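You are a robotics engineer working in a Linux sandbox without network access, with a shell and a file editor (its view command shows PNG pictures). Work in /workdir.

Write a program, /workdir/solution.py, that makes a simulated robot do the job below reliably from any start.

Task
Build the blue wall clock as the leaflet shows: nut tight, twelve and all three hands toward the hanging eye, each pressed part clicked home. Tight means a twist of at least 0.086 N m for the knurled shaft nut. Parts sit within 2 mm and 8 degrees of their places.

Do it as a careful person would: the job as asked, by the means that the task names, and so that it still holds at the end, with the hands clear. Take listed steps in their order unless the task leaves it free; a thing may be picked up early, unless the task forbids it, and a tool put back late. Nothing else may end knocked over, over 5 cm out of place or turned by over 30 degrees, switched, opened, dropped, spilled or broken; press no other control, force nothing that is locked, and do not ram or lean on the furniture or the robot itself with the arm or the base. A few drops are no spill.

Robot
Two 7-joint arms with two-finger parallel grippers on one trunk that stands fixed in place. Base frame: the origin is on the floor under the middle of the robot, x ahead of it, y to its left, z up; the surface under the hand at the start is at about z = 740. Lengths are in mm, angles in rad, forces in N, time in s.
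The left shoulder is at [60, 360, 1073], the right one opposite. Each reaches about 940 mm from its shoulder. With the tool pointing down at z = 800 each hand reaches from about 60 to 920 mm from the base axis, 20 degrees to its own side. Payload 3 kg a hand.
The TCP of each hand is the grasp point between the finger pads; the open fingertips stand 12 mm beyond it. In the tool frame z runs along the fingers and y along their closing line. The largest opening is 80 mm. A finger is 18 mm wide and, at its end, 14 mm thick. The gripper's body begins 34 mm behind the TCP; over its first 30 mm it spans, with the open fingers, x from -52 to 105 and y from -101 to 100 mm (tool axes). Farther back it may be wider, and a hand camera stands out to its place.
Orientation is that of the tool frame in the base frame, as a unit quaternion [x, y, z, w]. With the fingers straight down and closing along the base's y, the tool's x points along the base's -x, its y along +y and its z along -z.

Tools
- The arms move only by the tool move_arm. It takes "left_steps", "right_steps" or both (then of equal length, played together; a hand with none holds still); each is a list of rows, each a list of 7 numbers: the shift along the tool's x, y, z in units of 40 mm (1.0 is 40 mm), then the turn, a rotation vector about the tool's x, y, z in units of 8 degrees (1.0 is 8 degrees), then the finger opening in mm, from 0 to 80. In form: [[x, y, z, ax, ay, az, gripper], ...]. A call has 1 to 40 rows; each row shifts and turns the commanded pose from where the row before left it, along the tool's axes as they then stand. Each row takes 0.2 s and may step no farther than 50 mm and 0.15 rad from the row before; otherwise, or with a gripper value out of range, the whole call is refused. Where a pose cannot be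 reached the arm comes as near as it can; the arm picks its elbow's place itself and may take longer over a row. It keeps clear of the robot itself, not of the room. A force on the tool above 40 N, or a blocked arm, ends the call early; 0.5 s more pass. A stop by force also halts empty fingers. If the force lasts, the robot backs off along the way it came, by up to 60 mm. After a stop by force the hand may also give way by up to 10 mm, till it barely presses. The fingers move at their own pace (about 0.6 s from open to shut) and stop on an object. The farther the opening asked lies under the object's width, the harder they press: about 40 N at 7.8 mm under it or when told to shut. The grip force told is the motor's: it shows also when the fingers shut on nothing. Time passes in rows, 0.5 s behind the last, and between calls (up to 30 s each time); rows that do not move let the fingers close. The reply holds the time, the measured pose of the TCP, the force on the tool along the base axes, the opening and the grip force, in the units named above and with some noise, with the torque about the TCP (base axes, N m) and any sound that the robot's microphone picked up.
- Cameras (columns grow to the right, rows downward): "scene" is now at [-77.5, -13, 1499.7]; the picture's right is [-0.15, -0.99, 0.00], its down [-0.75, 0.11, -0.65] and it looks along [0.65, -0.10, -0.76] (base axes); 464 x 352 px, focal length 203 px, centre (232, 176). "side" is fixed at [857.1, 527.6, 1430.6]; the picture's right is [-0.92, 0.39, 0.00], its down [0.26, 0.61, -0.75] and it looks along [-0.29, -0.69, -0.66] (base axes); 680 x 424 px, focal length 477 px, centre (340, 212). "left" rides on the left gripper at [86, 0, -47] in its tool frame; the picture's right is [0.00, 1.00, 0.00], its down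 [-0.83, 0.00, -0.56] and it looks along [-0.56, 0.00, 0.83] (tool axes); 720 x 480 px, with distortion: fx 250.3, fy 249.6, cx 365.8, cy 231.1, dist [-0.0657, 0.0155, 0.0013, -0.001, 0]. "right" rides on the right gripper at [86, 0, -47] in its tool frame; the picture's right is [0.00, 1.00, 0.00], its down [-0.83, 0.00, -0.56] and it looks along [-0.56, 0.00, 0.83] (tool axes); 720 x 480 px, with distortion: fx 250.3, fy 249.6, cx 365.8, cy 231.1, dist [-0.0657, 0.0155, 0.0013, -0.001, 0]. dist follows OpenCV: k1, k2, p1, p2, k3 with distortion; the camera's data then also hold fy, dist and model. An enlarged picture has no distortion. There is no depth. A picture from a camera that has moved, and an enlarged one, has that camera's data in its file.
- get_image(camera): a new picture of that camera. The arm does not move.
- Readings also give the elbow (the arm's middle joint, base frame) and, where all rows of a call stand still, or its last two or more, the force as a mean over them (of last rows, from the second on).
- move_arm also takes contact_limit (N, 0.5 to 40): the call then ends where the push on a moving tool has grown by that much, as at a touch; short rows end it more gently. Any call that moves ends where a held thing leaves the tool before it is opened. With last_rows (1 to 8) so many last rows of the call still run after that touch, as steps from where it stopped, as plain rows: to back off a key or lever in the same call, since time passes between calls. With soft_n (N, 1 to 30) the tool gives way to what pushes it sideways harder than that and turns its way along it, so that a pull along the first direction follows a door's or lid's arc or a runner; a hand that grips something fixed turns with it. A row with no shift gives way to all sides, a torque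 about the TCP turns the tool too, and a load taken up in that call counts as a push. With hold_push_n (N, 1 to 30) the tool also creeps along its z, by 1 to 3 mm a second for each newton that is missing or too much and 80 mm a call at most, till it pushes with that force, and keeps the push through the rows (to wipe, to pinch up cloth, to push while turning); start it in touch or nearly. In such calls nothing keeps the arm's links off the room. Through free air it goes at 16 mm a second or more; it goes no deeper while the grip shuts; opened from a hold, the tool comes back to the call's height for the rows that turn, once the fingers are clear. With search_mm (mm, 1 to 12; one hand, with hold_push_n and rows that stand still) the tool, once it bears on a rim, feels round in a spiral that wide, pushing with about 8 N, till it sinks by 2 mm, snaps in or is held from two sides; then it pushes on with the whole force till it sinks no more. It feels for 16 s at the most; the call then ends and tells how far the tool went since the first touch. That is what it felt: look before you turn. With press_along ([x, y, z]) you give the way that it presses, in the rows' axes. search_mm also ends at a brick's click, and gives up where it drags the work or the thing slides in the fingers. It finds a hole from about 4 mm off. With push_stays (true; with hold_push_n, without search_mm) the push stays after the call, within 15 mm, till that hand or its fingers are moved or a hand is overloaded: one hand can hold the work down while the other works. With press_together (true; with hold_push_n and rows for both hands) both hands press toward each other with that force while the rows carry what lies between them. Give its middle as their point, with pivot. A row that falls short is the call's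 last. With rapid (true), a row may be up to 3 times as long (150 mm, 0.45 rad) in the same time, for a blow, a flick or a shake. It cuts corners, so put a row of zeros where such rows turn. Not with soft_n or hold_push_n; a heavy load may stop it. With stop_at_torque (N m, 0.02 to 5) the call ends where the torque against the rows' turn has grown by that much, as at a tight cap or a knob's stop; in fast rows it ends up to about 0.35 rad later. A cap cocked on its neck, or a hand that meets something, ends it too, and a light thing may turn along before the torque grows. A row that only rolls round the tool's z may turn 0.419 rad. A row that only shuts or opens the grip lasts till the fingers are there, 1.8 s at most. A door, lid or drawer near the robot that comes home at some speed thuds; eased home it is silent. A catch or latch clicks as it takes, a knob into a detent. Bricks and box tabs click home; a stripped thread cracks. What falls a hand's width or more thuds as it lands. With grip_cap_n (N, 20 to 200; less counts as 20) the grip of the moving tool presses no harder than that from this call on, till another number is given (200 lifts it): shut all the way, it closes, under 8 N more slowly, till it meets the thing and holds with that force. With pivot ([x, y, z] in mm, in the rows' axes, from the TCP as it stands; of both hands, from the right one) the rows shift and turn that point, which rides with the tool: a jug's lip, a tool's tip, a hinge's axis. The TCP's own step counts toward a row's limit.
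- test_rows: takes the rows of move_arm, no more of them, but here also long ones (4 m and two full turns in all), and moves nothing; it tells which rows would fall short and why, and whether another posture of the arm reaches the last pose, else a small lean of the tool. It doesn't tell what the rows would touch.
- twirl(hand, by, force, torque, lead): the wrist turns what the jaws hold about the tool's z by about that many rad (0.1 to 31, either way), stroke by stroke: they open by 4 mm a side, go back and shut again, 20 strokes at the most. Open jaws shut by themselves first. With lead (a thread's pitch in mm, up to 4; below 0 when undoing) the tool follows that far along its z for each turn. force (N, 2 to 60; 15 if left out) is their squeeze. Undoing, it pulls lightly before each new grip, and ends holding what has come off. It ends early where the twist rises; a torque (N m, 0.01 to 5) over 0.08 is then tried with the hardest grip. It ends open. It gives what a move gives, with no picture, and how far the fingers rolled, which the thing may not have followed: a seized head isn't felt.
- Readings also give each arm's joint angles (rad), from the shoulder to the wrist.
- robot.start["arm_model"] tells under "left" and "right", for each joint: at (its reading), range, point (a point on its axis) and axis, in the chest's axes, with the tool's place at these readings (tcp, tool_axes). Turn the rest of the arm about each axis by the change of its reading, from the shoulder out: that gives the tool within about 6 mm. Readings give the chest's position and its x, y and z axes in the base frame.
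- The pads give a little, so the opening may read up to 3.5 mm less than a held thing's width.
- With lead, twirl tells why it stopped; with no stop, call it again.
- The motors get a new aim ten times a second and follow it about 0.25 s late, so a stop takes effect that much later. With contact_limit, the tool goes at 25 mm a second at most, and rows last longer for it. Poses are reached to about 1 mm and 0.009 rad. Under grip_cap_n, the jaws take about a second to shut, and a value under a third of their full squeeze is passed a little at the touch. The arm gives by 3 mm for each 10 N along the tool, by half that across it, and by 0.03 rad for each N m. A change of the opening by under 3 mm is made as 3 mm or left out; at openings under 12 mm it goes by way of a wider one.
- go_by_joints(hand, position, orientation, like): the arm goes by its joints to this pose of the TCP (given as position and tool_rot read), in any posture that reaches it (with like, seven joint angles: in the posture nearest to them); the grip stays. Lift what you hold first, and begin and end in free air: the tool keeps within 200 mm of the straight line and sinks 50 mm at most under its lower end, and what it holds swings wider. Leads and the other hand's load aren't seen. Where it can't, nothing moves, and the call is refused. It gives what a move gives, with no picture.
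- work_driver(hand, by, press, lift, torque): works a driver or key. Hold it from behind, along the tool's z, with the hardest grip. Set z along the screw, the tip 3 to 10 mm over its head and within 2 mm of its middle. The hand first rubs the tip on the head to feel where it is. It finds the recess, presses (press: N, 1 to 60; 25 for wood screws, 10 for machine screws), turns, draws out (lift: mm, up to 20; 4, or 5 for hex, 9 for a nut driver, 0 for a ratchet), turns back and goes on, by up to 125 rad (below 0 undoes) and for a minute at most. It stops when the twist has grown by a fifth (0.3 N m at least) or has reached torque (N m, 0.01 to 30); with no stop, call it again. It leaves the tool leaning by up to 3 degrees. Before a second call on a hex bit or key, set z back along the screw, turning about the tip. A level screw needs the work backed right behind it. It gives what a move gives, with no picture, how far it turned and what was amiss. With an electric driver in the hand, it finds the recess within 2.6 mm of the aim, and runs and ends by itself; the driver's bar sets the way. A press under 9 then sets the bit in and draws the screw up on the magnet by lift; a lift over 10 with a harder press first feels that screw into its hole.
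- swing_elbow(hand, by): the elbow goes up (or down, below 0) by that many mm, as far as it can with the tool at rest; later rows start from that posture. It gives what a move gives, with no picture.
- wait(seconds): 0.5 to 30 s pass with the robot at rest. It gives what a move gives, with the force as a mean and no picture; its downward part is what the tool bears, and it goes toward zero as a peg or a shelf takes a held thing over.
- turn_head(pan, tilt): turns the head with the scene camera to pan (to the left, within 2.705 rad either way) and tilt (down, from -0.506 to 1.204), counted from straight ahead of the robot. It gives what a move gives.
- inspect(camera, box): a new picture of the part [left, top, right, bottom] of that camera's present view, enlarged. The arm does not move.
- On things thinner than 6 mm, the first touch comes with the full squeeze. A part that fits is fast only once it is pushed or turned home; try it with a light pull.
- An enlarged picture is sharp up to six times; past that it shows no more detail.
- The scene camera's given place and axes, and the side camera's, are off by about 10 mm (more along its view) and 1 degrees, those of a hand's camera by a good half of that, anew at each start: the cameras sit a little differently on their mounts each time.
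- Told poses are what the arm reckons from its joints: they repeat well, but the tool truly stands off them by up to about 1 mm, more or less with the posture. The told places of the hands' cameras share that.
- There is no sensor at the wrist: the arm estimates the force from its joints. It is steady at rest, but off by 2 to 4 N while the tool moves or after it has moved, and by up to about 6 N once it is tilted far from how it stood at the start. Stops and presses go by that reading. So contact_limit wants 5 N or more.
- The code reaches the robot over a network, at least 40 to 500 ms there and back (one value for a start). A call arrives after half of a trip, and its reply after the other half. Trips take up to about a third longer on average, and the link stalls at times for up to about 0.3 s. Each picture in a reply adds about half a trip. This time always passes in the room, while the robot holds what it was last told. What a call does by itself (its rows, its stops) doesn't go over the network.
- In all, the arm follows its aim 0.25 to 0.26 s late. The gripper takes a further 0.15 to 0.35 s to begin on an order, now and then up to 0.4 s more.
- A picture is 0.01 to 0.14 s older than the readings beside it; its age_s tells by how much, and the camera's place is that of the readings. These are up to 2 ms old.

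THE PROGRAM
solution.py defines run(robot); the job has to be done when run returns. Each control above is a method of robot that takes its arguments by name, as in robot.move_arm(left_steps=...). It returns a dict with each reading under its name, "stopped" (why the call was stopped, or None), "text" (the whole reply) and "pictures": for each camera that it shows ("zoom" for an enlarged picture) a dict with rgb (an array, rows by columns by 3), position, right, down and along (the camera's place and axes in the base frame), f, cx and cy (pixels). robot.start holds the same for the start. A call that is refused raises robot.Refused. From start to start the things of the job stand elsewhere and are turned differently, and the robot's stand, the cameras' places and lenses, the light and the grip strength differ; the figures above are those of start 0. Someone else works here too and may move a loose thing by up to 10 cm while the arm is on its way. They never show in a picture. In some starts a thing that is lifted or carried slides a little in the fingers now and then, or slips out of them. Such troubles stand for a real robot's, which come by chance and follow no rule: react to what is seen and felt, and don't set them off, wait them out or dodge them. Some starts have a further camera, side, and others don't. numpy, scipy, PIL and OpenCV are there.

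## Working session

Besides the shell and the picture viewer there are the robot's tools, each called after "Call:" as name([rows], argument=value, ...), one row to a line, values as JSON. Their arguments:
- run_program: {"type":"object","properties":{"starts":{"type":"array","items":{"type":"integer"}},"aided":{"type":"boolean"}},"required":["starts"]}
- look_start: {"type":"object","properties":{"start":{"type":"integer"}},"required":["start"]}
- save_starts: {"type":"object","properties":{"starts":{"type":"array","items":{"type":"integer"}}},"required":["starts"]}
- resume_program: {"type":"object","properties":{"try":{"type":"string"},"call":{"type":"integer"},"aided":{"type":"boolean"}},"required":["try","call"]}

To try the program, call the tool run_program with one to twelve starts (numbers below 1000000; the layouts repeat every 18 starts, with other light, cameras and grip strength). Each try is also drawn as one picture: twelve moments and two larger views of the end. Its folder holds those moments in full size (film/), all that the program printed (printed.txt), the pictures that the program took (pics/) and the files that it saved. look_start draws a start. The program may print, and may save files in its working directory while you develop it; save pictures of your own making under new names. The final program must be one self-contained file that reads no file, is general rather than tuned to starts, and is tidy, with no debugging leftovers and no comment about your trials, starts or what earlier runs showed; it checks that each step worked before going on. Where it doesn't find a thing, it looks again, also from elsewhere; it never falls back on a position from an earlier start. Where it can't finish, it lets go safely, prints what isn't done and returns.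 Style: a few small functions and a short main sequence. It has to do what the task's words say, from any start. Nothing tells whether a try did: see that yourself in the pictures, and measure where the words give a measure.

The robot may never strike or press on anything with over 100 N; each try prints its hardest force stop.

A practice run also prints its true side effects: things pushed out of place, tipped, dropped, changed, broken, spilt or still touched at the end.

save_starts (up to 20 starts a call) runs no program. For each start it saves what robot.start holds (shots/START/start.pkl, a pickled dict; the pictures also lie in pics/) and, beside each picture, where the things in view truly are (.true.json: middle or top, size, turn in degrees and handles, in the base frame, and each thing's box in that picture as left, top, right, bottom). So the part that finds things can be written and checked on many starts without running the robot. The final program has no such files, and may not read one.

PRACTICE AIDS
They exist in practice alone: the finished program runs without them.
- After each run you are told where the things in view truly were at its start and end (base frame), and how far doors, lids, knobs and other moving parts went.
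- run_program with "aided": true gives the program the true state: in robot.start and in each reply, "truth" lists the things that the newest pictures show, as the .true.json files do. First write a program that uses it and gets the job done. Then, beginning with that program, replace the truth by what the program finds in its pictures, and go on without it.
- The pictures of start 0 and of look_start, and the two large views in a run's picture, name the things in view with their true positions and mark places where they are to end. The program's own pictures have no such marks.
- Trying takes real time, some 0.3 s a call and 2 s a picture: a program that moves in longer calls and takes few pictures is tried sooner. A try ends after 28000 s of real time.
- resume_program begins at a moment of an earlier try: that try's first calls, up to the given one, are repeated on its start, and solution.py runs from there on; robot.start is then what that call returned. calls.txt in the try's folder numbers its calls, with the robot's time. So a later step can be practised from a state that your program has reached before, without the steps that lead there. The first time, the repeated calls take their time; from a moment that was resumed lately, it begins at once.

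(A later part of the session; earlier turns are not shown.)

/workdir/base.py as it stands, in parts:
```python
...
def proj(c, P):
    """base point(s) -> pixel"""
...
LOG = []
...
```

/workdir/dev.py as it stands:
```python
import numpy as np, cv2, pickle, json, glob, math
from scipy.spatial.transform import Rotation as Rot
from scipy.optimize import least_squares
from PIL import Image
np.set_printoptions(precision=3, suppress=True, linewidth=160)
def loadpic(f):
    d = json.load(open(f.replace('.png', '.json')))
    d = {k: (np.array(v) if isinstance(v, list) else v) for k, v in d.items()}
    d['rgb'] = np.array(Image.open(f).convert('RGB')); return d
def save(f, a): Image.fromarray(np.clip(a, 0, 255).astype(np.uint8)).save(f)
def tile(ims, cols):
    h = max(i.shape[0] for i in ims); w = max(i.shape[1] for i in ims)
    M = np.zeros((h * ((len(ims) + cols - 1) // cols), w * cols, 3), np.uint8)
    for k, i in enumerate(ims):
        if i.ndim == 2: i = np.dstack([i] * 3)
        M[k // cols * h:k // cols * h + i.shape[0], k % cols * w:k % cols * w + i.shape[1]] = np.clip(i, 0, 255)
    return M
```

```bash
cd /workdir; head -44 runs/*start18/fine.txt | cut -c1-140; for s in 19 22 24 26; do echo; cut -d']' -f1 runs/*start$s/fine.txt | head -44 | tr '\n' ';' | sed 's/[0-2] -\?0.15 \[//g'; done
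```

```text
0 0.15 [452.1 350.6 899.7] [0.0, 1.0, 0.0, -0.001] [0.07, -0.133, -0.047, 2.747, -0.01, 0.529, 0.031] [ 723.6 -310.4  846.2]
0 0.15 [452.1 350.6 899.7] [0.0, 1.0, 0.0, -0.001] [0.07, -0.133, -0.047, 2.747, -0.01, 0.529, 0.031] [ 723.6 -310.4  846.2]
0 0.15 [452.1 350.6 899.7] [0.0, 1.0, 0.0, -0.001] [0.07, -0.133, -0.047, 2.747, -0.01, 0.529, 0.031] [ 723.6 -310.4  846.2]
0 0.15 [452.1 350.6 899.7] [0.0, 1.0, 0.0, -0.001] [0.07, -0.133, -0.047, 2.747, -0.01, 0.529, 0.031] [ 723.6 -310.4  846.2]
0 0.15 [452.1 350.6 899.7] [0.0, 1.0, 0.0, -0.001] [0.07, -0.133, -0.047, 2.747, -0.01, 0.529, 0.031] [ 723.6 -310.4  846.2]
0 0.15 [452.1 350.6 899.7] [0.0, 1.0, 0.0, -0.001] [0.07, -0.133, -0.047, 2.747, -0.01, 0.529, 0.031] [ 723.6 -310.4  846.2]
0 0.15 [452.1 350.6 899.7] [0.0, 1.0, 0.0, -0.001] [0.07, -0.133, -0.047, 2.747, -0.01, 0.529, 0.031] [ 723.6 -310.4  846.2]
0 0.15 [450.9 350.7 899.7] [0.0, 1.0, 0.0, -0.001] [0.068, -0.136, -0.047, 2.751, -0.01, 0.529, 0.031] [ 723.5 -310.4  846.3]
0 0.15 [450.9 350.7 899.6] [0.0, 1.0, 0.0, -0.001] [0.068, -0.136, -0.047, 2.751, -0.01, 0.529, 0.031] [ 723.6 -310.4  846.2]
0 0.15 [450.9 350.7 899.6] [0.0, 1.0, 0.0, -0.001] [0.068, -0.136, -0.047, 2.751, -0.01, 0.529, 0.031] [ 723.6 -310.4  846.2]
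0 0.15 [450.9 350.7 899.6] [0.0, 1.0, 0.0, -0.001] [0.068, -0.136, -0.047, 2.751, -0.01, 0.529, 0.031] [ 723.6 -310.4  846.2]
0 0.15 [450.9 350.7 899.6] [0.0, 1.0, -0.001, -0.001] [0.068, -0.136, -0.047, 2.751, -0.01, 0.529, 0.031] [ 722.8 -310.2  846.3]
0 0.15 [450.9 350.7 899.6] [0.0, 1.0, 0.0, -0.001] [0.068, -0.136, -0.047, 2.751, -0.01, 0.529, 0.031] [ 723.  -310.3  846. ]
0 0.15 [450.9 350.7 899.6] [0.0, 1.0, 0.0, -0.001] [0.068, -0.136, -0.047, 2.751, -0.01, 0.529, 0.031] [ 723.  -310.3  846. ]
0 0.15 [451.  350.7 899.6] [0.0, 1.0, 0.0, -0.001] [0.068, -0.136, -0.047, 2.751, -0.01, 0.529, 0.031] [ 723.  -310.3  846. ]
0 0.15 [450.9 350.7 899.6] [0.0, 1.0, 0.0, -0.001] [0.068, -0.136, -0.047, 2.751, -0.01, 0.529, 0.031] [ 723.  -310.3  846. ]
0 0.15 [450.9 350.7 899.6] [0.0, 1.0, 0.0, -0.001] [0.068, -0.136, -0.047, 2.751, -0.01, 0.529, 0.031] [ 723.  -310.3  846. ]
0 0.15 [450.  350.7 899.8] [0.0, 1.0, 0.0, -0.001] [0.068, -0.14, -0.047, 2.754, -0.01, 0.529, 0.031] [ 723.  -310.3  846.1]
0 0.15 [450.1 350.6 899.7] [0.0, 1.0, 0.0, -0.001] [0.068, -0.138, -0.047, 2.752, -0.01, 0.529, 0.031] [ 721.8 -310.1  846.1]
0 0.15 [450.  350.7 899.7] [0.0, 1.0, 0.0, -0.001] [0.068, -0.14, -0.047, 2.752, -0.01, 0.529, 0.031] [ 721.7 -310.1  846.1]
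0 0.15 [450.1 350.6 899.7] [0.0, 1.0, 0.0, -0.001] [0.068, -0.14, -0.047, 2.752, -0.01, 0.529, 0.031] [ 721.7 -310.1  846.1]
0 0.15 [450.1 350.7 899.7] [0.0, 1.0, 0.0, -0.001] [0.068, -0.14, -0.047, 2.752, -0.01, 0.529, 0.031] [ 721.7 -310.1  846.1]
0 -0.15 [450.  350.6 899.7] [0.0, 1.0, 0.0, -0.001] [0.068, -0.14, -0.047, 2.752, -0.01, 0.529, 0.031] [ 721.7 -310.1  846.1]
0 -0.15 [450.  350.7 899.7] [0.0, 1.0, 0.0, -0.001] [0.068, -0.14, -0.047, 2.752, -0.01, 0.529, 0.031] [ 721.7 -310.1  846.1]
0 -0.15 [450.1 350.6 899.7] [0.0, 1.0, 0.0, -0.001] [0.068, -0.14, -0.047, 2.752, -0.01, 0.529, 0.031] [ 721.7 -310.1  846.1]
0 -0.15 [450.1 350.7 899.7] [0.0, 1.0, 0.0, -0.001] [0.068, -0.14, -0.047, 2.752, -0.01, 0.529, 0.031] [ 721.7 -310.1  846.1]
0 -0.15 [450.  350.6 899.7] [0.0, 1.0, 0.0, -0.001] [0.068, -0.14, -0.047, 2.752, -0.01, 0.529, 0.031] [ 721.7 -310.1  846.1]
0 -0.15 [450.1 350.6 899.7] [0.0, 1.0, 0.0, -0.001] [0.068, -0.14, -0.047, 2.752, -0.01, 0.529, 0.031] [ 722.3 -310.1  846.1]
0 -0.15 [450.  350.6 899.7] [0.0, 1.0, 0.0, -0.001] [0.068, -0.14, -0.047, 2.752, -0.01, 0.529, 0.031] [ 722.3 -310.1  846.2]
0 -0.15 [450.9 350.5 899.8] [0.0, 1.0, 0.0, -0.001] [0.068, -0.136, -0.047, 2.751, -0.01, 0.529, 0.031] [ 722.5 -310.1  846.3]
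0 -0.15 [450.8 350.6 899.8] [0.0, 1.0, 0.0, -0.001] [0.068, -0.136, -0.047, 2.751, -0.01, 0.529, 0.031] [ 722.5 -310.1  846.3]
0 -0.15 [450.8 350.6 899.8] [0.0, 1.0, 0.0, -0.001] [0.068, -0.136, -0.047, 2.751, -0.01, 0.529, 0.031] [ 722.5 -310.1  846.3]
0 -0.15 [450.8 350.6 899.8] [0.0, 1.0, 0.0, -0.001] [0.068, -0.136, -0.047, 2.751, -0.01, 0.529, 0.031] [ 722.5 -310.1  846.3]
0 -0.15 [450.8 350.5 899.9] [0.0, 1.0, 0.0, -0.001] [0.068, -0.136, -0.047, 2.751, -0.01, 0.529, 0.031] [ 723.7 -310.3  846.5]
0 -0.15 [450.8 350.6 899.8] [0.0, 1.0, 0.0, -0.001] [0.068, -0.136, -0.047, 2.751, -0.01, 0.529, 0.031] [ 723.7 -310.2  846.5]
0 -0.15 [450.8 350.6 899.8] [0.0, 1.0, 0.0, -0.001] [0.068, -0.136, -0.047, 2.751, -0.01, 0.529, 0.031] [ 723.8 -310.2  846.5]
0 -0.15 [450.8 350.6 899.8] [0.0, 1.0, 0.0, -0.001] [0.068, -0.136, -0.047, 2.751, -0.01, 0.529, 0.031] [ 723.8 -310.2  846.5]
0 -0.15 [450.8 350.6 899.8] [0.0, 1.0, 0.0, -0.001] [0.068, -0.136, -0.047, 2.751, -0.01, 0.529, 0.031] [ 723.7 -310.2  846.5]
0 -0.15 [450.8 350.6 899.8] [0.0, 1.0, 0.0, -0.001] [0.068, -0.136, -0.047, 2.751, -0.01, 0.529, 0.031] [ 723.8 -310.2  846.5]
0 -0.15 [452.1 350.6 899.9] [0.0, 1.0, 0.0, -0.001] [0.07, -0.133, -0.047, 2.747, -0.01, 0.529, 0.031] [ 723.7 -310.2  846.5]
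0 -0.15 [452.  350.6 899.9] [0.0, 1.0, 0.0, -0.001] [0.07, -0.133, -0.047, 2.747, -0.01, 0.529, 0.031] [ 723.8 -310.2  846.5]
0 -0.15 [452.1 350.6 899.9] [0.0, 1.0, 0.0, -0.001] [0.07, -0.133, -0.047, 2.747, -0.01, 0.529, 0.031] [ 723.8 -310.2  846.5]
0 -0.15 [452.1 350.6 899.9] [0.0, 1.0, 0.0, -0.001] [0.07, -0.133, -0.047, 2.747, -0.01, 0.529, 0.031] [ 723.8 -310.2  846.5]
0 -0.15 [452.  350.6 900. ] [0.0, 1.0, 0.0, -0.001] [0.07, -0.133, -0.047, 2.747, -0.01, 0.529, 0.031] [ 724.6 -310.3  846.3]

448.8 349.8 899.9;448.8 349.8 899.9;448.8 349.8 900. ;448.8 349.8 900. ;448.9 351.  899.8;448.9 350.9 899.9;448.9 350.9 899.9;448.9 350.9 899.8;448.9 350.9 899.8;448.9 350.9 899.8;448.9 350.9 899.8;448.9 350.9 899.8;448.9 350.9 899.8;448.9 350.9 899.8;448.7 351.9 899.8;448.7 351.9 899.8;448.7 351.9 899.8;448.7 351.9 899.8;448.7 351.9 899.8;448.7 351.9 899.8;448.7 351.9 899.8;448.7 351.9 899.8;448.7 351.9 899.8;448.7 351.9 899.9;448.7 351.9 899.8;448.7 351.9 899.8;448.7 351.9 899.8;448.7 351.9 899.8;448.7 351.9 899.8;448.7 351.9 899.8;448.7 351.9 899.8;448.8 350.8 899.8;448.8 350.8 899.8;448.8 350.8 899.8;448.8 350.8 899.8;448.8 350.8 899.8;448.8 350.8 899.8;448.8 350.8 899.8;448.8 350.8 899.8;448.8 350.8 899.8;448.8 350.8 899.8;448.9 349.8 900. ;448.9 349.8 900. ;448.9 349.8 900. ;
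450.5 350.4 900.2;450.5 350.4 900.2;450.5 350.4 900.2;450.5 350.4 900.2;450.5 350.4 900.2;450.5 350.4 900.2;450.3 350.5 900.3;450.3 350.5 900.3;450.2 350.5 900.3;450.2 350.5 900.3;450.3 350.5 900.3;450.2 350.5 900.3;449.  350.5 900. ;449.1 350.5 900.1;449.1 350.5 900.1;449.1 350.5 900.1;449.1 350.5 900.1;449.1 350.5 900.1;449.  350.5 900.1;449.1 350.5 900.1;449.1 350.5 900.1;449.1 350.5 900.1;449.1 350.5 900.1;449.1 350.5 900.1;449.1 350.5 900.1;449.1 350.5 900.1;449.1 350.5 900.1;449.1 350.5 900.1;449.1 350.5 900.1;449.  350.5 900.1;449.1 350.5 900.1;449.1 350.5 900.1;449.1 350.5 900.1;449.  350.5 900.1;450.  350.4 900. ;449.9 350.4 900. ;449.9 350.4 900. ;449.9 350.4 900. ;449.9 350.4 900. ;449.9 350.4 900. ;449.9 350.4 900. ;449.9 350.4 900. ;449.9 350.4 900. ;449.9 350.4 900. ;
449.5 349.6 899.2;449.5 349.6 899.2;449.5 349.6 899.2;449.5 349.6 899.2;449.5 349.6 899.2;449.5 350.5 899.2;449.5 350.5 899.2;449.5 350.5 899.2;449.5 350.5 899.2;449.5 350.5 899.2;449.5 350.5 899.2;449.5 350.5 899.2;449.5 350.5 899.2;449.5 350.5 899.2;449.5 350.5 899.2;449.4 351.7 899.3;449.5 351.7 899.3;449.5 351.7 899.3;449.5 351.7 899.3;449.5 351.7 899.3;449.5 351.7 899.3;449.5 351.7 899.3;449.5 351.7 899.3;449.5 351.7 899.3;449.5 351.7 899.3;449.4 351.7 899.3;449.5 351.7 899.3;449.5 351.7 899.3;449.5 351.7 899.3;449.4 351.7 899.3;449.4 351.7 899.3;449.6 350.6 899.1;449.6 350.7 899.1;449.6 350.7 899.1;449.6 350.7 899.1;449.6 350.7 899.1;449.6 350.7 899.1;449.6 350.7 899.1;449.6 350.7 899.1;449.6 350.7 899.1;449.7 349.6 899.1;449.7 349.6 899.1;449.7 349.6 899.2;449.7 349.6 899.1;
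451.1 349.1 899.4;451.  349.1 899.4;451.  349.1 899.4;451.1 349.1 899.4;451.1 349.1 899.4;451.1 349.1 899.4;451.1 349.1 899.4;451.1 349.1 899.4;450.9 350.3 899.4;450.9 350.2 899.4;450.9 350.2 899.4;450.9 350.2 899.4;450.9 350.2 899.4;450.9 350.2 899.4;450.9 350.2 899.4;450.9 350.2 899.4;450.9 350.2 899.4;451.3 350.9 899.5;451.3 350.8 899.5;451.3 350.8 899.5;451.3 350.8 899.5;451.3 350.8 899.5;451.3 350.8 899.5;451.3 350.8 899.5;451.3 350.8 899.5;451.3 350.8 899.5;451.3 350.8 899.5;451.3 350.8 899.5;451.3 350.8 899.5;451.3 350.8 899.5;451.3 350.8 899.5;451.3 350.8 899.5;451.5 349.9 899.6;451.5 350.  899.6;451.5 350.  899.6;451.5 350.  899.6;451.5 350.  899.6;451.5 349.9 899.6;451.5 349.9 899.6;451.5 349.9 899.6;451.5 350.  899.6;451.5 350.  899.6;451.5 350.  899.6;451.8 348.9 899.3;
```

```bash
cd /workdir
cat >> dev.py <<'E'
def logs():
    out = {}
    for f in sorted(glob.glob('/workdir/runs/007_start*/log.pkl')):
        out[int(f.split('start')[1].split('/')[0])] = pickle.load(open(f, 'rb'))
    return out
E
python3 -c "
from dev import *
D=logs()
ims=[e['pic']['rgb'] for s in (18,24) for e in D[s][0] if e['tag'].startswith('fing') and e['arm']=='left']
save('/tmp/a.png',tile([ims[0],ims[2],ims[3],ims[4]],2))
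"
```

```text
(no output)
```

View /tmp/a.png

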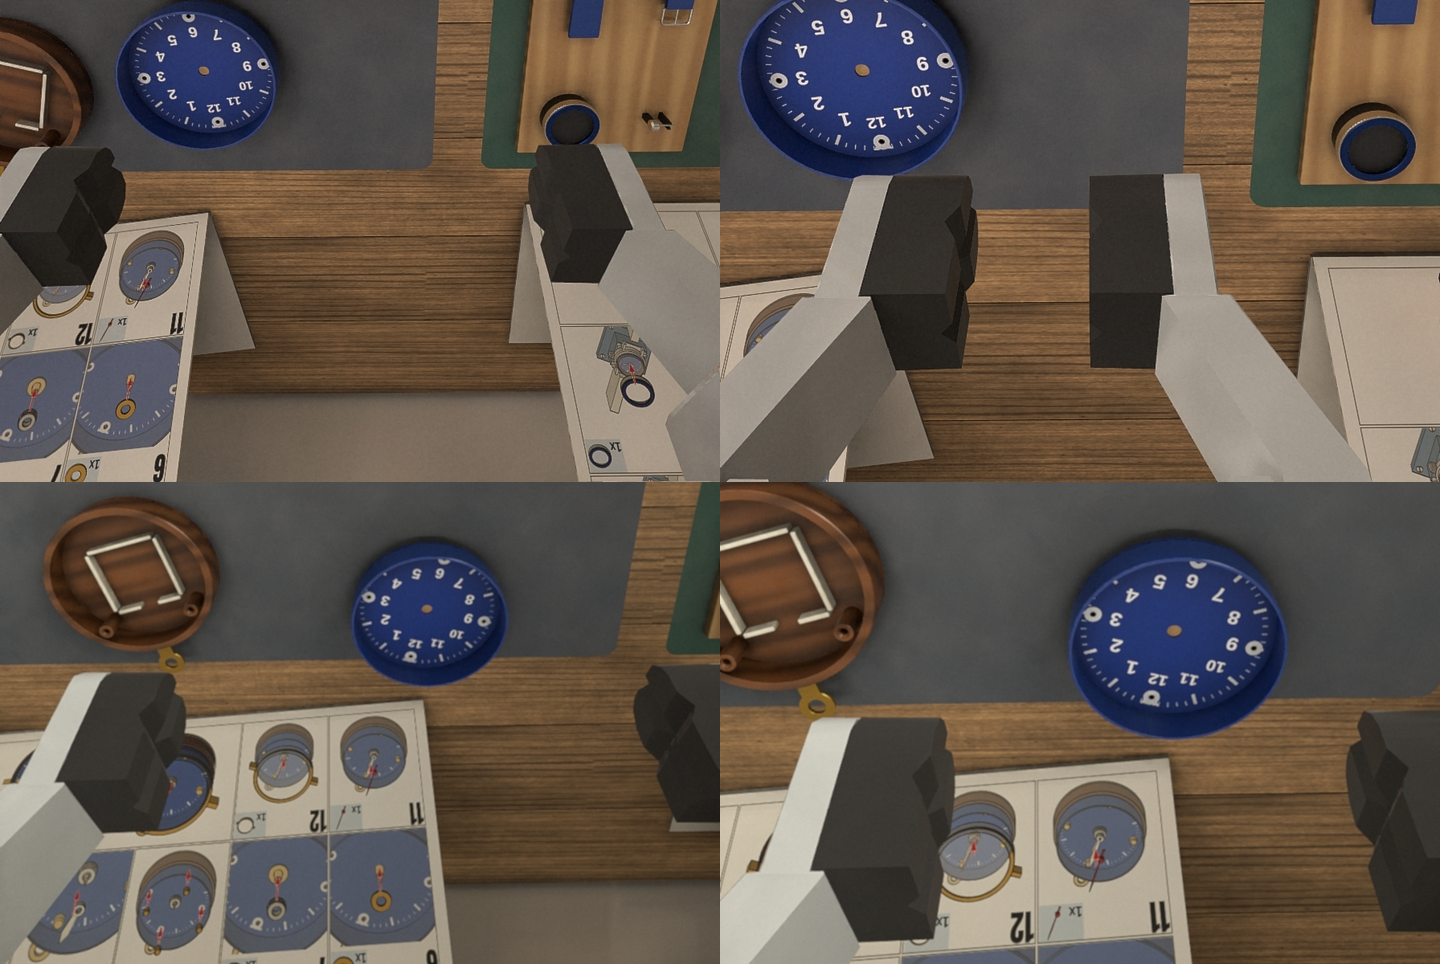

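```bash
cd /workdir; cat > t5.py <<'E'
from dev import *
x,W,M=pickle.load(open('/tmp/ba.pkl','rb'))
r0=np.hypot(*M[:,:2].T); tick=r0>50
def f(p): 
    q=(W[tick,:2]-p[:2]); a=np.degrees(np.arctan2(q[:,1],q[:,0]))-p[2]; r=np.hypot(*q.T)
    return np.r_[((a+3)%6-3)*.9, r-np.where(M[tick,2]>5,p[3],p[4])]
s=least_squares(f,[715,158,7,53,55],loss='soft_l1',f_scale=.05); print(s.x,np.std(s.fun))
p=s.x; a=np.radians(90-p[2]); Q=(W[:,:2]-p[:2])@np.array([[np.cos(a),np.sin(a)],[-np.sin(a),np.cos(a)]])
for q,m in zip(Q[~tick],M[~tick]): print(q.round(2),m[2].round(1),end='; ')
print(np.median(M[tick&(M[:,2]>5),2]),np.median(M[tick&(M[:,2]<5),2]))
pickle.dump((Q,M[:,2]),open('dialmarks.pkl','wb'))
E
python3 t5.py
cat > t6.py <<'E'
# dial bundle adjustment for each data start (left arm)
from dev import *
from base import proj
from scipy import ndimage as ni
Q,A=pickle.load(open('dialmarks.pkl','rb'))
Rn=Rot.from_euler('zxy',[90,0,-34.27],degrees=True).as_matrix()
def cam(e,x):
    c=dict(e['pic']); C=Rot.from_matrix(np.c_[c['right'],c['down'],c['along']]).as_matrix(); R=C@Rn.T
    c['position']=np.array(e['rep'][e['arm']+'_position'])+R@([86.2,0,-47.4]+x[:3])
    c['right'],c['down'],c['along']=(C@Rot.from_rotvec(x[3:6]).as_matrix()).T
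    return c
def ortho(c, ctr, yaw, half, res):
    n=int(2*half/res); g=(np.arange(n)-(n-1)/2)*res
    X,Y=np.meshgrid(g,-g); a=np.radians(yaw)
    P=np.stack([ctr[0]+X*np.cos(a)-Y*np.sin(a),ctr[1]+X*np.sin(a)+Y*np.cos(a),X*0+ctr[2]],-1)
    uv=(proj(c,P)-0.5).astype(np.float32)
    return cv2.remap(c['rgb'],uv[...,0],uv[...,1],cv2.INTER_LINEAR)
def marks(c,ctr,yaw):
    res=.15
    o=ortho(c,ctr,yaw,85,res).astype(np.float32)
    w=o[...,0]; d=w-cv2.GaussianBlur(ni.grey_opening(w,size=(81,81)),(0,0),15); top=ni.maximum_filter(cv2.GaussianBlur(d,(0,0),1),size=21)
    lab,n=ni.label((d>0.5*top)&(top>30)); N=len(o)
    ar=ni.sum(lab>0,lab,range(1,n+1))*res*res; cm=np.array(ni.center_of_mass(lab>0,lab,range(1,n+1)))
    b=np.c_[(cm[:,1]-(N-1)/2)*res,-(cm[:,0]-(N-1)/2)*res]; k=(ar>.8)&(ar<60); b=b[k]; ar=ar[k]
    big=A>8; d=(b[ar>8][:,None]-Q[big][None]).reshape(-1,2); d=d[np.hypot(*d.T)<30]
    t=d[(np.linalg.norm(d[:,None]-d[None],axis=2)<2).sum(1).argmax()]
    H=np.array([[1,0,t[0]],[0,1,t[1]],[0,0,1.]])
    for tol in (3,2,1.2,.6):
        m=cv2.perspectiveTransform(Q[None],H)[0]
        D=np.linalg.norm(m[:,None]-b[None],axis=2)+(np.abs(np.log(A[:,None]/ar[None]))>np.where(A[:,None]>5,.3,.6))*9; j=D.argmin(1); ok=D.min(1)<tol
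        H,_=cv2.findHomography(Q[ok],b[j[ok]],cv2.RANSAC,.5)
    a=np.radians(yaw); Rz=np.array([[np.cos(a),-np.sin(a)],[np.sin(a),np.cos(a)]])
    return np.where(ok)[0],proj(c,np.c_[b[j[ok]]@Rz.T+ctr[:2],np.full(ok.sum(),ctr[2])])
if __name__=='__main__':
  CAL={}
  for s,(LOG,T) in logs().items():
    t=[t for t in T if t['name']=='blue dial pan'][0]; ctr=np.r_[t['centre'][:2],754]
    E=[e for e in LOG if e['tag']=='blue dial pan']; obs=[marks(e['pic'],ctr,t['yaw']) for e in E]
    def f(x,ay=1):
        W=np.c_[Q*x[10],np.zeros(len(Q))]@Rot.from_euler('z',x[9],degrees=True).as_matrix().T+x[6:9]
        return np.concatenate([(proj(cam(e,x),W[i])-uv).ravel() for e,(i,uv) in zip(E,obs)])
    r=least_squares(f,np.r_[np.zeros(6),ctr,t['yaw'],1],loss='soft_l1',f_scale=.5,x_scale='jac'); x=r.x
    print(s,[len(o[0]) for o in obs],x[:3],np.degrees(x[3:6]),x[6:10]-np.r_[ctr,t['yaw']],x[10].round(4),np.sqrt(np.mean(r.fun**2)).round(2))
    CAL[s]=x
    if s in(18,19):
      for e,(i,uv) in zip(E,obs):
        def g(y):
            c=cam(e,x); c['fy']=c['f']*(1+y[6]); W=np.c_[Q,np.zeros(len(Q))]@Rot.from_rotvec(y[3:6]).as_matrix().T@Rot.from_euler('z',x[9],degrees=True).as_matrix().T+x[6:9]+y[:3]
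            return (proj(c,W[i])-uv).ravel()
        r=least_squares(g,np.zeros(7),loss='soft_l1',f_scale=.3); print('    ',r.x[:3],np.degrees(r.x[3:6]),r.x[6].round(4),np.sqrt(np.mean(r.fun**2)).round(2),np.median(np.abs(r.fun)).round(2))
  pickle.dump(CAL,open('dialcal.pkl','wb'))
E
python3 t6.py
```

```text
[714.848 159.025   7.411  53.186  55.395] 0.05976966073101752
[ 2.84 36.85] 24.9; [-3.13 36.57] 20.3; [18.39 31.63] 29.6; [-21.63  31.78] 20.2; [-15.68  31.78] 20.8; [31.9  18.39] 34.9; [-29.26  18.68] 26.6; [-35.18  18.23] 19.9; [-37.     0.28] 38.6; [37.16  0.09] 34.3; [-32.14 -18.32] 39.4; [ 32.23 -18.55] 34.3; [-18.46 -30.83] 25.5; [ 18.4  -31.77] 36.6; [ -0.21 -36.88] 37.1; 17.056799999999996 2.5919999999999996
18 [69, 69, 69, 69, 69] [1.371 8.7   8.663] [0.018 0.126 0.2  ] [-0.192 -0.055 -8.44   0.376] 0.9982 0.27
     [ 0.255  0.062 -0.338] [-0.086 -0.088 -0.008] 0.0019 0.13 0.07
     [ 0.136  0.056 -0.282] [-0.037 -0.012 -0.022] 0.0011 0.12 0.08
     [ 0.093 -0.118 -0.278] [ 0.068  0.055 -0.054] 0.0008 0.16 0.13
     [-0.16  -0.137 -0.206] [-0.101 -0.118  0.094] -0.0022 0.2 0.11
     [ 0.146 -0.007 -0.29 ] [-0.101 -0.055 -0.018] 0.0011 0.12 0.07
19 [69, 69, 69, 69, 59] [ -7.423  -0.25  -11.659] [-0.423  0.167 -0.562] [ 0.249  0.255 24.413  0.829] 1.0028 0.85
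     [0.148 0.081 1.032] [-0.253  0.055 -0.03 ] 0.0022 0.11 0.07
     [-0.196 -0.447  0.562] [-0.189 -0.087  0.021] 0.0014 0.13 0.1
     [-0.178  0.32   0.264] [-0.041  0.146  0.017] 0.0008 0.17 0.12
     [-0.003  0.053  0.169] [-0.074  0.025 -0.018] -0.0017 0.22 0.11
     [0.031 0.011 0.263] [-0.256  0.048 -0.015] 0.0009 0.1 0.06
22 [67, 64, 67, 67, 67] [  6.076   0.012 -37.383] [ 0.38   0.64  -0.202] [ 0.149  1.325 26.34   0.732] 0.9994 0.5
24 [69, 67, 67, 69, 64] [-1.389 -5.911 42.943] [-0.157 -0.036  1.116] [ -0.078   0.063 -32.63   -0.394] 0.9957 0.69
26 [69, 69, 69, 69, 64] [ -3.207  -0.785 -14.037] [ 0.457 -0.33  -0.094] [ 0.354 -0.445 22.427 -0.044] 0.9992 0.49
27 [69, 69, 69, 69, 64] [-3.741  6.848 24.917] [-0.284  0.186  0.044] [  0.587  -0.444 -27.678   0.351] 1.0019 0.27
33 [69, 69, 69, 69, 61] [-6.057 -2.282  1.142] [ 0.12  -0.071 -0.068] [-0.336 -0.244  5.191 -0.092] 0.9988 0.38
35 [69, 69, 69, 69, 69] [  3.402   6.418 -29.71 ] [ 0.211 -0.218 -0.198] [ 0.228 -1.465 21.232 -0.519] 1.0027 0.45
```

```bash
cd /workdir; cat > t7.py <<'E'
from t6 import *
import t6
D=logs(); OB={}
for s,(LOG,T) in D.items():
    t=[t for t in T if t['name']=='blue dial pan'][0]; ctr=np.r_[t['centre'][:2],754]
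    E=[e for e in LOG if e['tag']=='blue dial pan']; OB[s]=(E,[marks(e['pic'],ctr,t['yaw']) for e in E],ctr,t['yaw'])
# free per-view poses -> dial marks
views=[(cam(e,np.zeros(6)),i,uv,ctr,yaw) for E,obs,ctr,yaw in OB.values() for e,(i,uv) in zip(E,obs)]
Q=t6.Q.copy(); r=np.hypot(*Q.T); tick=r>50; a=np.radians(np.round(np.degrees(np.arctan2(Q[:,1],Q[:,0]))/6)*6)
Q[tick]=(np.where(A>5,53.186,55.395)[:,None]*np.c_[np.cos(a),np.sin(a)])[tick]
for it in range(3):
  acc=[[] for _ in Q]; fy=[]; rms=[]
  for c,i,uv,ctr,yaw in views:
    def g(y,Q=Q):
        d=dict(c); d['fy']=c['f']*(1+y[6]); return (proj(d,np.c_[Q,np.zeros(len(Q))]@(Rot.from_euler('z',yaw,degrees=True)*Rot.from_rotvec(y[3:6])).as_matrix().T+ctr+y[:3])[i]-uv)
    s=least_squares(lambda y:g(y).ravel(),np.zeros(7),loss='soft_l1',f_scale=.2); y=s.x; fy.append(y[6]); rms.append(np.median(np.abs(s.fun)))
    e=g(y); J=np.stack([g(y,Q+[1,0])-e,g(y,Q+[0,1])-e],-1); dq=-np.linalg.solve(J,e[...,None])[...,0]
    for k,d in zip(i,dq): acc[k].append(d)
  dq=np.array([np.median(a,0) for a in acc]); Q=Q+dq; print(np.abs(dq).max(),np.abs(dq[tick]).mean(),np.mean(fy),np.std(fy),np.mean(rms))
pickle.dump((Q,A),open('dialmarks2.pkl','wb'))
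CAL={}
for s,(E,obs,ctr,yaw) in OB.items():
    def f(x):
        W=np.c_[Q,np.zeros(len(Q))]@Rot.from_euler('z',x[8],degrees=True).as_matrix().T+[*x[6:8],754]
        return np.concatenate([(proj(cam(e,x),W[i])-uv).ravel() for e,(i,uv) in zip(E,obs)])
    r=least_squares(f,np.r_[np.zeros(6),ctr[:2],yaw],loss='soft_l1',f_scale=.5,x_scale='jac'); x=r.x
    print(s,x[:3],np.degrees(x[3:6]),x[6:9]-np.r_[ctr[:2],yaw],np.sqrt(np.mean(r.fun**2)).round(2)); CAL[s]=x
pickle.dump(CAL,open('dialcal.pkl','wb'))
e=[e for e in D[18][0] if e['tag']=='fing16' and e['arm']=='left'][0]; x=CAL[18]; c=e['pic']; o=[86.2,0,-47.4]+x[:3]; C=Rn@Rot.from_rotvec(x[3:6]).as_matrix()
print(e['rep']['left_gripper_width'])
def bp(u,v,ax,val):
    d=C@[(u-720+.5-c['cx'])/c['f'],(v+.5-c['cy'])/c['f'],1]; return o+d*(val-o[ax])/d[ax]
for p in [(853,179),(893,176),(966,177),(833,297),(861,296),(871,296),(966,295),(1092,176),(1164,174),(1199,174),(1217,295),(1173,295),(1162,295),(1090,295),(1231,297),(1372,480)]: print(p,bp(*p,0,9).round(1),end=' ')
for p in [(895,368),(963,369),(1090,367),(1157,368),(1156,374),(1219,480),(897,374),(780,480)]: print(p,bp(*p,0,-9).round(1),end=' ')
E
python3 t7.py
```

```text
0.16170519553289758 0.034041208813844995 0.000438901737017604 0.0015938938747286958 0.11285038518480466
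0.017662772109188627 0.005645603436060603 0.0004065308200970976 0.0011335457480482313 0.06860589749627746
0.010734271423142538 0.003722629492548827 0.0003950207904107824 0.0010297191905827138 0.0653686233578469
18 [1.563 8.883 0.03 ] [0.001 0.057 0.245] [-0.216 -0.078  0.305] 0.26
19 [-7.556 -0.083 13.219] [-0.494  0.092 -0.536] [0.329 0.268 0.764] 0.79
22 [  6.101   0.12  -11.047] [ 0.344  0.595 -0.162] [0.207 1.264 0.673] 0.5
24 [-0.792 -5.967 10.078] [-0.297 -0.043  1.121] [-0.187  0.    -0.4  ] 0.8
26 [-3.057 -0.929  8.384] [ 0.411 -0.28  -0.141] [ 0.354 -0.423  0.019] 0.51
27 [-3.977  6.645 -2.625] [-0.213  0.266 -0.097] [ 0.549 -0.487  0.513] 0.35
33 [-5.91  -2.279  6.276] [ 0.077 -0.078 -0.072] [-0.345 -0.271 -0.096] 0.39
35 [ 3.054  6.572 -8.197] [ 0.273 -0.263 -0.128] [ 0.287 -1.39  -0.602] 0.49
16.0
(853, 179) [  9.  -22.1   9.1] (893, 176) [  9.  -17.1   9.6] (966, 177) [ 9.  -7.8  9.4] (833, 297) [  9.  -20.1  -5.8] (861, 296) [  9.  -17.1  -5.7] (871, 296) [  9.  -16.   -5.8] (966, 295) [ 9.  -5.5 -5.7] (1092, 176) [9.  8.3 9.4] (1164, 174) [ 9.  17.5  9.7] (1199, 174) [ 9.  22.   9.6] (1217, 295) [ 9.  22.1 -5.8] (1173, 295) [ 9.  17.3 -5.8] (1162, 295) [ 9.  16.  -5.8] (1090, 295) [ 9.   8.1 -5.8] (1231, 297) [ 9.  23.6 -6.1] (1372, 480) [  9.   33.7 -22.6] (895, 368) [ -9.  -16.4  -5.2] (963, 369) [-9.  -7.9 -5.4] (1090, 367) [-9.   8.  -5.2] (1157, 368) [-9.  16.3 -5.4] (1156, 374) [-9.  16.2 -6.1] (1219, 480) [ -9.   22.4 -16.9] (897, 374) [ -9.  -16.   -5.9] (780, 480) [ -9.  -26.6 -16.7] 
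```

```bash
mkdir -p /workdir/src; cd /workdir; cat > src/a_geom.py <<'E'
"""Builds the blue wall clock as its leaflet shows.

Each part is found roughly by its colour and then exactly by fitting a model of its edges to an
enlarged picture of a hand camera. The same fit on the fingers tells how that camera is mounted.
Lengths are in mm, angles in degrees, poses are 4 x 4 matrices. A part's own frame has z up and
y toward twelve o'clock.
"""
import itertools
import math

import cv2
import numpy as np
from scipy import ndimage
from scipy.spatial.transform import Rotation


class Trouble(Exception):
    """A step did not work."""


# ---------------------------------------------------------------- poses

def pose(x=0.0, y=0.0, z=0.0, yaw=0.0, pitch=0.0, roll=0.0):
    m = np.eye(4)
    m[:3, :3] = Rotation.from_euler('ZYX', [yaw, pitch, roll], degrees=True).as_matrix()
    m[:3, 3] = x, y, z
    return m


inv = np.linalg.inv
norm = np.linalg.norm


def carry(m, points):
    return np.asarray(points, float) @ m[:3, :3].T + m[:3, 3]


def wrap(angle, period=360.0):
    return (angle + period / 2) % period - period / 2


def yaw_of(m):
    return math.degrees(math.atan2(-m[0, 1], m[1, 1]))


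def lean_of(m):
    return math.degrees(math.acos(min(1.0, abs(m[2, 2]))))


def level(m):
    return pose(*m[:3, 3], yaw_of(m))


def raised(m, dz):
    return pose(z=dz) @ m


def tool_down(point, yaw):
    """The tool pose at a point with the fingers down; at yaw 0 its camera looks ahead."""
    return pose(*point, yaw, 180)

E
cat > src/b_vision.py <<'E'

# ---------------------------------------------------------------- edge models and their fit
# A model is an array with a row for each point of an edge: place, tangent, and the colour that
# the left of the tangent has more of than the right (ANY: unknown).

ANY = (0.0, 0.0, 0.0)
LIGHT = (0.58, 0.58, 0.58)
DARK = (-0.58, -0.58, -0.58)


def line(a, b, colour=ANY, gap=1.0):
    a, b = np.array(a, float), np.array(b, float)
    n = max(2, round(norm(b - a) / gap))
    places = a + np.outer(np.linspace(0.12, 0.88, n), b - a)
    return np.c_[places, np.tile([*(b - a) / norm(b - a), *colour], (n, 1))]


def outline(corners, z, colour=ANY, gap=1.0):
    """A level polygon, its corners counter-clockwise; the colour is that of its inside."""
    pairs = zip(corners, [*corners[1:], corners[0]])
    return np.vstack([line((*a, z), (*b, z), colour, gap) for a, b in pairs])


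def circle(radius, z, colour=ANY, n=40, at=(0, 0), middle=0.0, span=360.0):
    """A level circle, or an arc about the direction middle; the colour is that of its inside."""
    a = np.radians(middle + span * ((np.arange(n) + 0.5) / n - 0.5))
    c, s = np.cos(a), np.sin(a)
    return np.c_[at[0] + radius * c, at[1] + radius * s, np.full(n, z), -s, c, np.zeros(n),
                 np.tile(colour, (n, 1))]


def bearing(eye, at=(0, 0)):
    return math.degrees(math.atan2(eye[1] - at[1], eye[0] - at[0]))


def placed(m, edges):
    return np.c_[carry(m, edges[:, :3]), edges[:, 3:6] @ m[:3, :3].T, edges[:, 6:]]


class View:
    """A picture without distortion and the pose of the camera that took it."""

    def __init__(self, picture, camera):
        self.rgb = cv2.GaussianBlur(picture['rgb'].astype(np.float32), (0, 0), 0.7)
        self.f = picture['f']
        self.centre = np.array([picture['cx'], picture['cy']]) - 0.5
        self.camera = camera
        self.eye = camera[:3, 3]

    def pixels(self, points):
        q = (np.asarray(points, float) - self.eye) @ self.camera[:3, :3]
        return self.centre + self.f * q[..., :2] / np.maximum(q[..., 2:], 1.0)

    def scale(self, point):
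        """Pixels to the mm at a point."""
        return self.f / max(20.0, (point - self.eye) @ self.camera[:3, 2])

    def shows(self, uv, margin=3):
        size = np.array(self.rgb.shape[1::-1])
        return ((uv > margin) & (uv < size - 1 - margin)).all(-1)

    def sample(self, uv, image=None):
        flat = uv.reshape(len(uv), -1, 2).astype(np.float32)
        image = self.rgb if image is None else image
        values = cv2.remap(image, flat, None, cv2.INTER_LINEAR, borderMode=cv2.BORDER_REPLICATE)
        return values.reshape(*uv.shape[:-1], -1)

    def colours(self, points):
        return self.sample(self.pixels(points))

    def project(self, edges):
        """Pixels of the edge points, and the unit normals to the left of their tangents."""
        uv = self.pixels(edges[..., :3])
        along = self.pixels(edges[..., :3] + 0.05 * edges[..., 3:6]) - uv
        along /= norm(along, axis=-1, keepdims=True) + 1e-9
        return uv, along[..., ::-1] * [1, -1]

    def edge_offsets(self, edges, reach):
        """For each edge point: pixels to the picture's edge along its normal, and its strength."""
        uv, normal = self.project(edges)
        steps = np.arange(-math.ceil(reach) - 2, math.ceil(reach) + 3)
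        across = uv[:, None] + steps[:, None] * normal[:, None]
        along = normal[:, None, ::-1] * [1, -1]
        profile = sum(self.sample(across + k * along) for k in (-2, 0, 2)) / 3
        rise = contrast(profile[:, 2:] - profile[:, :-2], edges[:, None, 6:])
        before, peak, after = rise[:, :-2], rise[:, 1:-1], rise[:, 2:]
        merit = np.sqrt(peak.clip(0)) * np.exp(-0.7 * (steps[2:-2] / reach) ** 2)
        pick = np.arange(len(uv)), (merit * (peak >= before) * (peak >= after)).argmax(1)
        before, peak, after = before[pick], peak[pick], after[pick]
        fraction = 0.5 * (after - before) / np.maximum(2 * peak - before - after, 1e-3)
        strength = ((peak - 3) / 7).clip(0, 1) * (peak >= before) * (peak >= after) * self.shows(uv)
        return steps[2:-2][pick[1]] + fraction.clip(-1, 1), strength, uv, normal

    def scan(self, model, poses, step):
        """How well a model's edges lie on the picture's at each of many poses, a step apart."""
        blur = max(1.0, 0.45 * step * self.scale(poses[len(poses) // 2][:3, 3]))
        soft = cv2.GaussianBlur(self.rgb, (0, 0), blur) * blur * 2.5
        dv, du = np.gradient(soft, axis=(0, 1))
        scores = []
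        for _, group in itertools.groupby(poses, key=lambda m: m[:3, :3].round(3).tobytes()):
            group = np.array(list(group))
            middle = group[len(group) // 2]
            edges = placed(middle, model(carry(inv(middle), self.eye)))
            edges = edges[::1 + len(edges) // 160]
            normal = self.project(edges)[1]
            uv = self.pixels(edges[:, :3] + (group[:, None, :3, 3] - middle[:3, 3]))
            rise = contrast(self.sample(uv, du) * normal[:, :1] + self.sample(uv, dv) * normal[:, 1:], edges[:, 6:])
            scores.append((rise / (np.abs(rise) + 25) * self.shows(uv)).mean(1))
        return np.concatenate(scores)


def contrast(change, colour):
    return np.where(colour.any(-1), (change * colour).sum(-1), 0.8 * norm(change, axis=-1))


def fit(sights, start, slack, reach=2.0):
    """Moves a pose till the models lie on the edges of their views; sights are (view, model).

    A model is a function of the camera's place in the part's frame. slack is how far the pose
    may be expected to move: x, y, z, and the turns about these. Returns the pose and the share
    of the edge points that the pictures bear out.
    """
    m, moved = start.copy(), np.zeros(6)
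    prior = np.diag(1 / (np.r_[slack[:3], np.radians(slack[3:])] + 1e-5) ** 2)
    for shrink in (1, 1, 0.6, 0.6, 0.35, 0.35, 0.2, 0, 0, 0):
        rows, errors, weights, agree = [], [], [], []
        for view, model in sights:
            edges = placed(m, model(carry(inv(m), view.eye)))
            scale = view.scale(edges[:, :3].mean(0))
            width = max(3.0, reach * shrink * scale)
            offset, strength, uv, normal = view.edge_offsets(edges, width)
            slope = np.stack([((view.pixels(edges[:, :3] + d) - uv) * normal).sum(1) * 100
                              for d in np.eye(3) / 100], 1)
            rows.append(np.c_[slope, np.cross(edges[:, :3] - m[:3, 3], slope)])
            errors.append(offset)
            weights.append(strength / (1 + (offset / (0.33 * width)) ** 2) ** 2 / (0.33 * width) ** 2)
            agree.append((strength > 0.3) & (np.abs(offset) < max(1.3, 0.12 * scale)))
        rows, errors, weights = np.vstack(rows), np.concatenate(errors), np.concatenate(weights)
        step = np.linalg.solve(rows.T * weights @ rows + prior, rows.T * weights @ errors - prior @ moved)
        moved += step
        m[:3, 3] += step[:3]
        m[:3, :3] = Rotation.from_rotvec(step[3:]).as_matrix() @ m[:3, :3]
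    return m, np.concatenate(agree).mean()


def locate(view, model, guess, within, slack, turns=(0,), step=1.0):
    """Searches for a model within so many mm along x, y and z of a guess, turned by these angles."""
    axes = [np.arange(-round(w / step), round(w / step) + 1) * step for w in within]
    shifts = np.array(list(itertools.product(*axes)))
    poses = np.repeat([guess @ pose(yaw=turn) for turn in turns], len(shifts), 0)
    poses[:, :3, 3] += np.tile(shifts, (len(turns), 1))
    tried = []
    for m in poses[np.argsort(-view.scan(model, poses, step))[:200]]:
        if all(norm(m[:3, 3] - t[:3, 3]) > 2.1 * step or norm(m[:3, :3] - t[:3, :3]) > 0.4 for t in tried):
            tried.append(m)
    return max((fit([(view, model)], m, slack, 1.5 * step) for m in tried[:4]), key=lambda found: found[1])

E
cat > lib.py <<'E'
from dev import *
for _f in sorted(glob.glob('/workdir/src/[a-f]_*.py')): exec(open(_f).read())
NOM = pose(86.2, 0, -47.4); NOM[:3, :3] = Rot.from_euler('zxy', [90, 0, -34.27], degrees=True).as_matrix()
def toolof(e):
    c = e['pic']; m = np.eye(4); m[:3, :3] = Rot.from_matrix(np.c_[c['right'], c['down'], c['along']]).as_matrix() @ NOM[:3, :3].T
    m[:3, 3] = e['rep'][e['arm'] + '_position']; return m
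def draw(view, m, model, crop=None, zoom=1):
    im = np.clip(view.rgb, 0, 255).astype(np.uint8).copy()
    E = placed(m, model(carry(inv(m), view.eye)))
    off, st, uv, n = view.edge_offsets(E, 3)
    x0 = y0 = 0
    if crop is not None:
        x0, y0 = np.maximum(uv.min(0) - crop, 0).astype(int); x1, y1 = (uv.max(0) + crop).astype(int); im = im[y0:y1, x0:x1]
    if im.size == 0: return np.zeros((10, 10, 3), np.uint8)
    if zoom > 20: zoom = zoom / max(im.shape[:2])
    im = cv2.resize(im, None, fx=zoom, fy=zoom, interpolation=cv2.INTER_CUBIC)
    for p, o, s in zip(uv, off, st):
        q = (p - [x0, y0] + .5) * zoom - .5
        cv2.circle(im, tuple(np.round(q * 8).astype(int)), 8, (0, 255, 0) if s > .3 and abs(o) < 1.5 else (255, 0, 255), -1, cv2.LINE_AA, 3)
    return im
def fitparams(items, mk, p0, free, reaches=(8, 4, 3), pfree=(0, 1, 5), show=True):
    """items: list of (pose, [(view, extra)]) ; mk(p, extra)->model; optimise named params and poses"""
    p = dict(p0); poses = [m.copy() for m, _ in items]; k = len(pfree)
    def unpack(x):
        q = dict(p); q.update(zip(free, x)); ms = []
        for i, m in enumerate(poses):
            d = np.zeros(6); d[list(pfree)] = x[len(free) + k * i:len(free) + k * i + k]
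            mm = m.copy(); mm[:3, 3] += d[:3]; mm[:3, :3] = Rot.from_rotvec(np.radians(d[3:])).as_matrix() @ m[:3, :3]; ms.append(mm)
        return q, ms
    for reach in reaches:
        obs = []
        for i, (m, (_, vs)) in enumerate(zip(poses, items)):
            for v, ex in vs:
                eye = carry(inv(m), v.eye); off, st, uv, n = v.edge_offsets(placed(m, mk(p, ex)(eye)), reach)
                obs.append((i, v, ex, eye, uv + off[:, None] * n, n, np.sqrt(st)))
        def f(x):
            q, ms = unpack(x)
            return np.concatenate([((v.pixels(carry(ms[i], mk(q, ex)(eye)[:, :3])) - t) * n).sum(1) * w for i, v, ex, eye, t, n, w in obs] + [.3 * (x - x0)])
        x0 = np.r_[[p[a] for a in free], np.zeros(k * len(poses))]
        r = least_squares(f, x0, loss='cauchy', f_scale=reach / 5, max_nfev=12)
        p, poses = unpack(r.x)
    if show: print({a: round(float(p[a]), 2) for a in free}, 'med', np.median(np.abs(r.fun)).round(2))
    return p, poses
E
cat > t8.py <<'E'
from lib import *
D=logs(); CAL=pickle.load(open('dialcal.pkl','rb'))
def ln(a,b,c,n):
    a,b=np.array(a,float),np.array(b,float); return line(a,b,c,norm(b-a)/n)
def mk(p,g):
    def model(eye):
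        h=g/2; X=p['X']
        E=np.vstack([ln((X,h+p['yb0'],p['zb']),(X,h+p['yb1'],p['zt']),DARK,14),
          ln((X,h+p['yo0'],p['zb']),(X,h+p['yo1'],p['zt']),LIGHT,8),
          ln((X,h+9,p['zt']),(X,h+.5,p['zt']),DARK,8),
          ln((-X,h+p['ys1'],p['zb']),(X,h+p['ys0'],p['zb']),DARK,14),
          ln((-X,h,p['zf']),(-X,h+8,p['zf']),DARK,8),
          ln((X,h+p['k1'],-18),(X,h+p['k0'],-6),LIGHT,8)])
        F=E*[1,-1,1,-1,1,-1,1,1,1]
        return np.vstack([E,F])
    return model
p=dict(X=9,yb0=9.2,yb1=9.3,zb=-5.7,zt=9.6,yo0=14.1,yo1=14.05,ys0=8,ys1=8.3,zf=-5.3,k0=15.6,k1=22.9)
def mount(x):
    m=NOM.copy(); m[:3,3]+=x[:3]; m[:3,:3]=m[:3,:3]@Rot.from_rotvec(x[3:6]).as_matrix(); return m
if __name__=='__main__':
  items=[]; ims=[]
  for s,(LOG,T) in D.items():
    vs=[(View(e['pic'],mount(CAL[s])),e['rep']['left_gripper_width']) for e in LOG if e['tag'].startswith('fing') and e['arm']=='left']
    m,q=fit([(v,mk(p,g)) for v,g in vs],np.eye(4),(3,3,3,.5,.5,.5),2); print(s,m[:3,3],np.degrees(Rot.from_matrix(m[:3,:3]).as_rotvec()),q.round(2))
    items.append((m,vs))
  p,ms=fitparams(items,mk,p,[a for a in p if a!='zt'],reaches=(4,3),pfree=range(6))
  for s,m in zip(D,ms): print(s,m[:3,3],np.degrees(Rot.from_matrix(m[:3,:3]).as_rotvec()))
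  save('/tmp/a.png',tile([draw(items[i][1][j][0],ms[i],mk(p,items[i][1][j][1]),40,700) for i,j in((0,2),(3,2))],2))
E
time python3 t8.py
```

```text
18 [ 0.147 -0.034 -0.083] [ 0.029 -0.273 -0.024] 0.78
19 [ 0.526  0.102 -0.623] [ 0.033 -1.058 -0.417] 0.51
22 [ 0.095  0.062 -0.828] [ 0.065 -0.256 -0.185] 0.75
24 [ 0.971 -0.011 -0.722] [-0.095 -0.616  0.037] 0.54
26 [-0.012  0.057 -0.481] [ 0.037 -0.599 -0.367] 0.61
27 [ 0.089 -0.096 -0.373] [ 0.066  0.317 -0.209] 0.7
33 [ 0.502 -0.049 -0.668] [ 0.007 -0.678 -0.161] 0.65
35 [ 0.165 -0.152 -0.811] [ 0.009 -0.122  0.141] 0.78
{'X': 8.44, 'yb0': 9.43, 'yb1': 9.49, 'zb': -6.06, 'yo0': 14.27, 'yo1': 14.28, 'ys0': 8.13, 'ys1': 7.98, 'zf': -5.88, 'k0': 15.56, 'k1': 23.11} med 0.19
18 [ 0.287 -0.073  0.212] [-0.016 -0.748 -0.071]
19 [ 0.591  0.114 -0.288] [ 0.091 -1.137 -0.293]
22 [ 0.287  0.093 -0.566] [ 0.115 -1.159 -0.127]
24 [ 0.94   0.008 -0.309] [ 0.093 -1.044  0.547]
26 [ 0.199  0.065 -0.208] [ 0.008 -0.698 -0.341]
27 [ 0.346 -0.134 -0.096] [ 0.024 -0.843 -0.239]
33 [ 0.703 -0.041 -0.407] [-0.009 -0.829 -0.197]
35 [ 0.283 -0.184 -0.541] [-0.04  -0.74   0.117]
real	0m7.315s
user	0m8.659s
sys	0m0.349s
```

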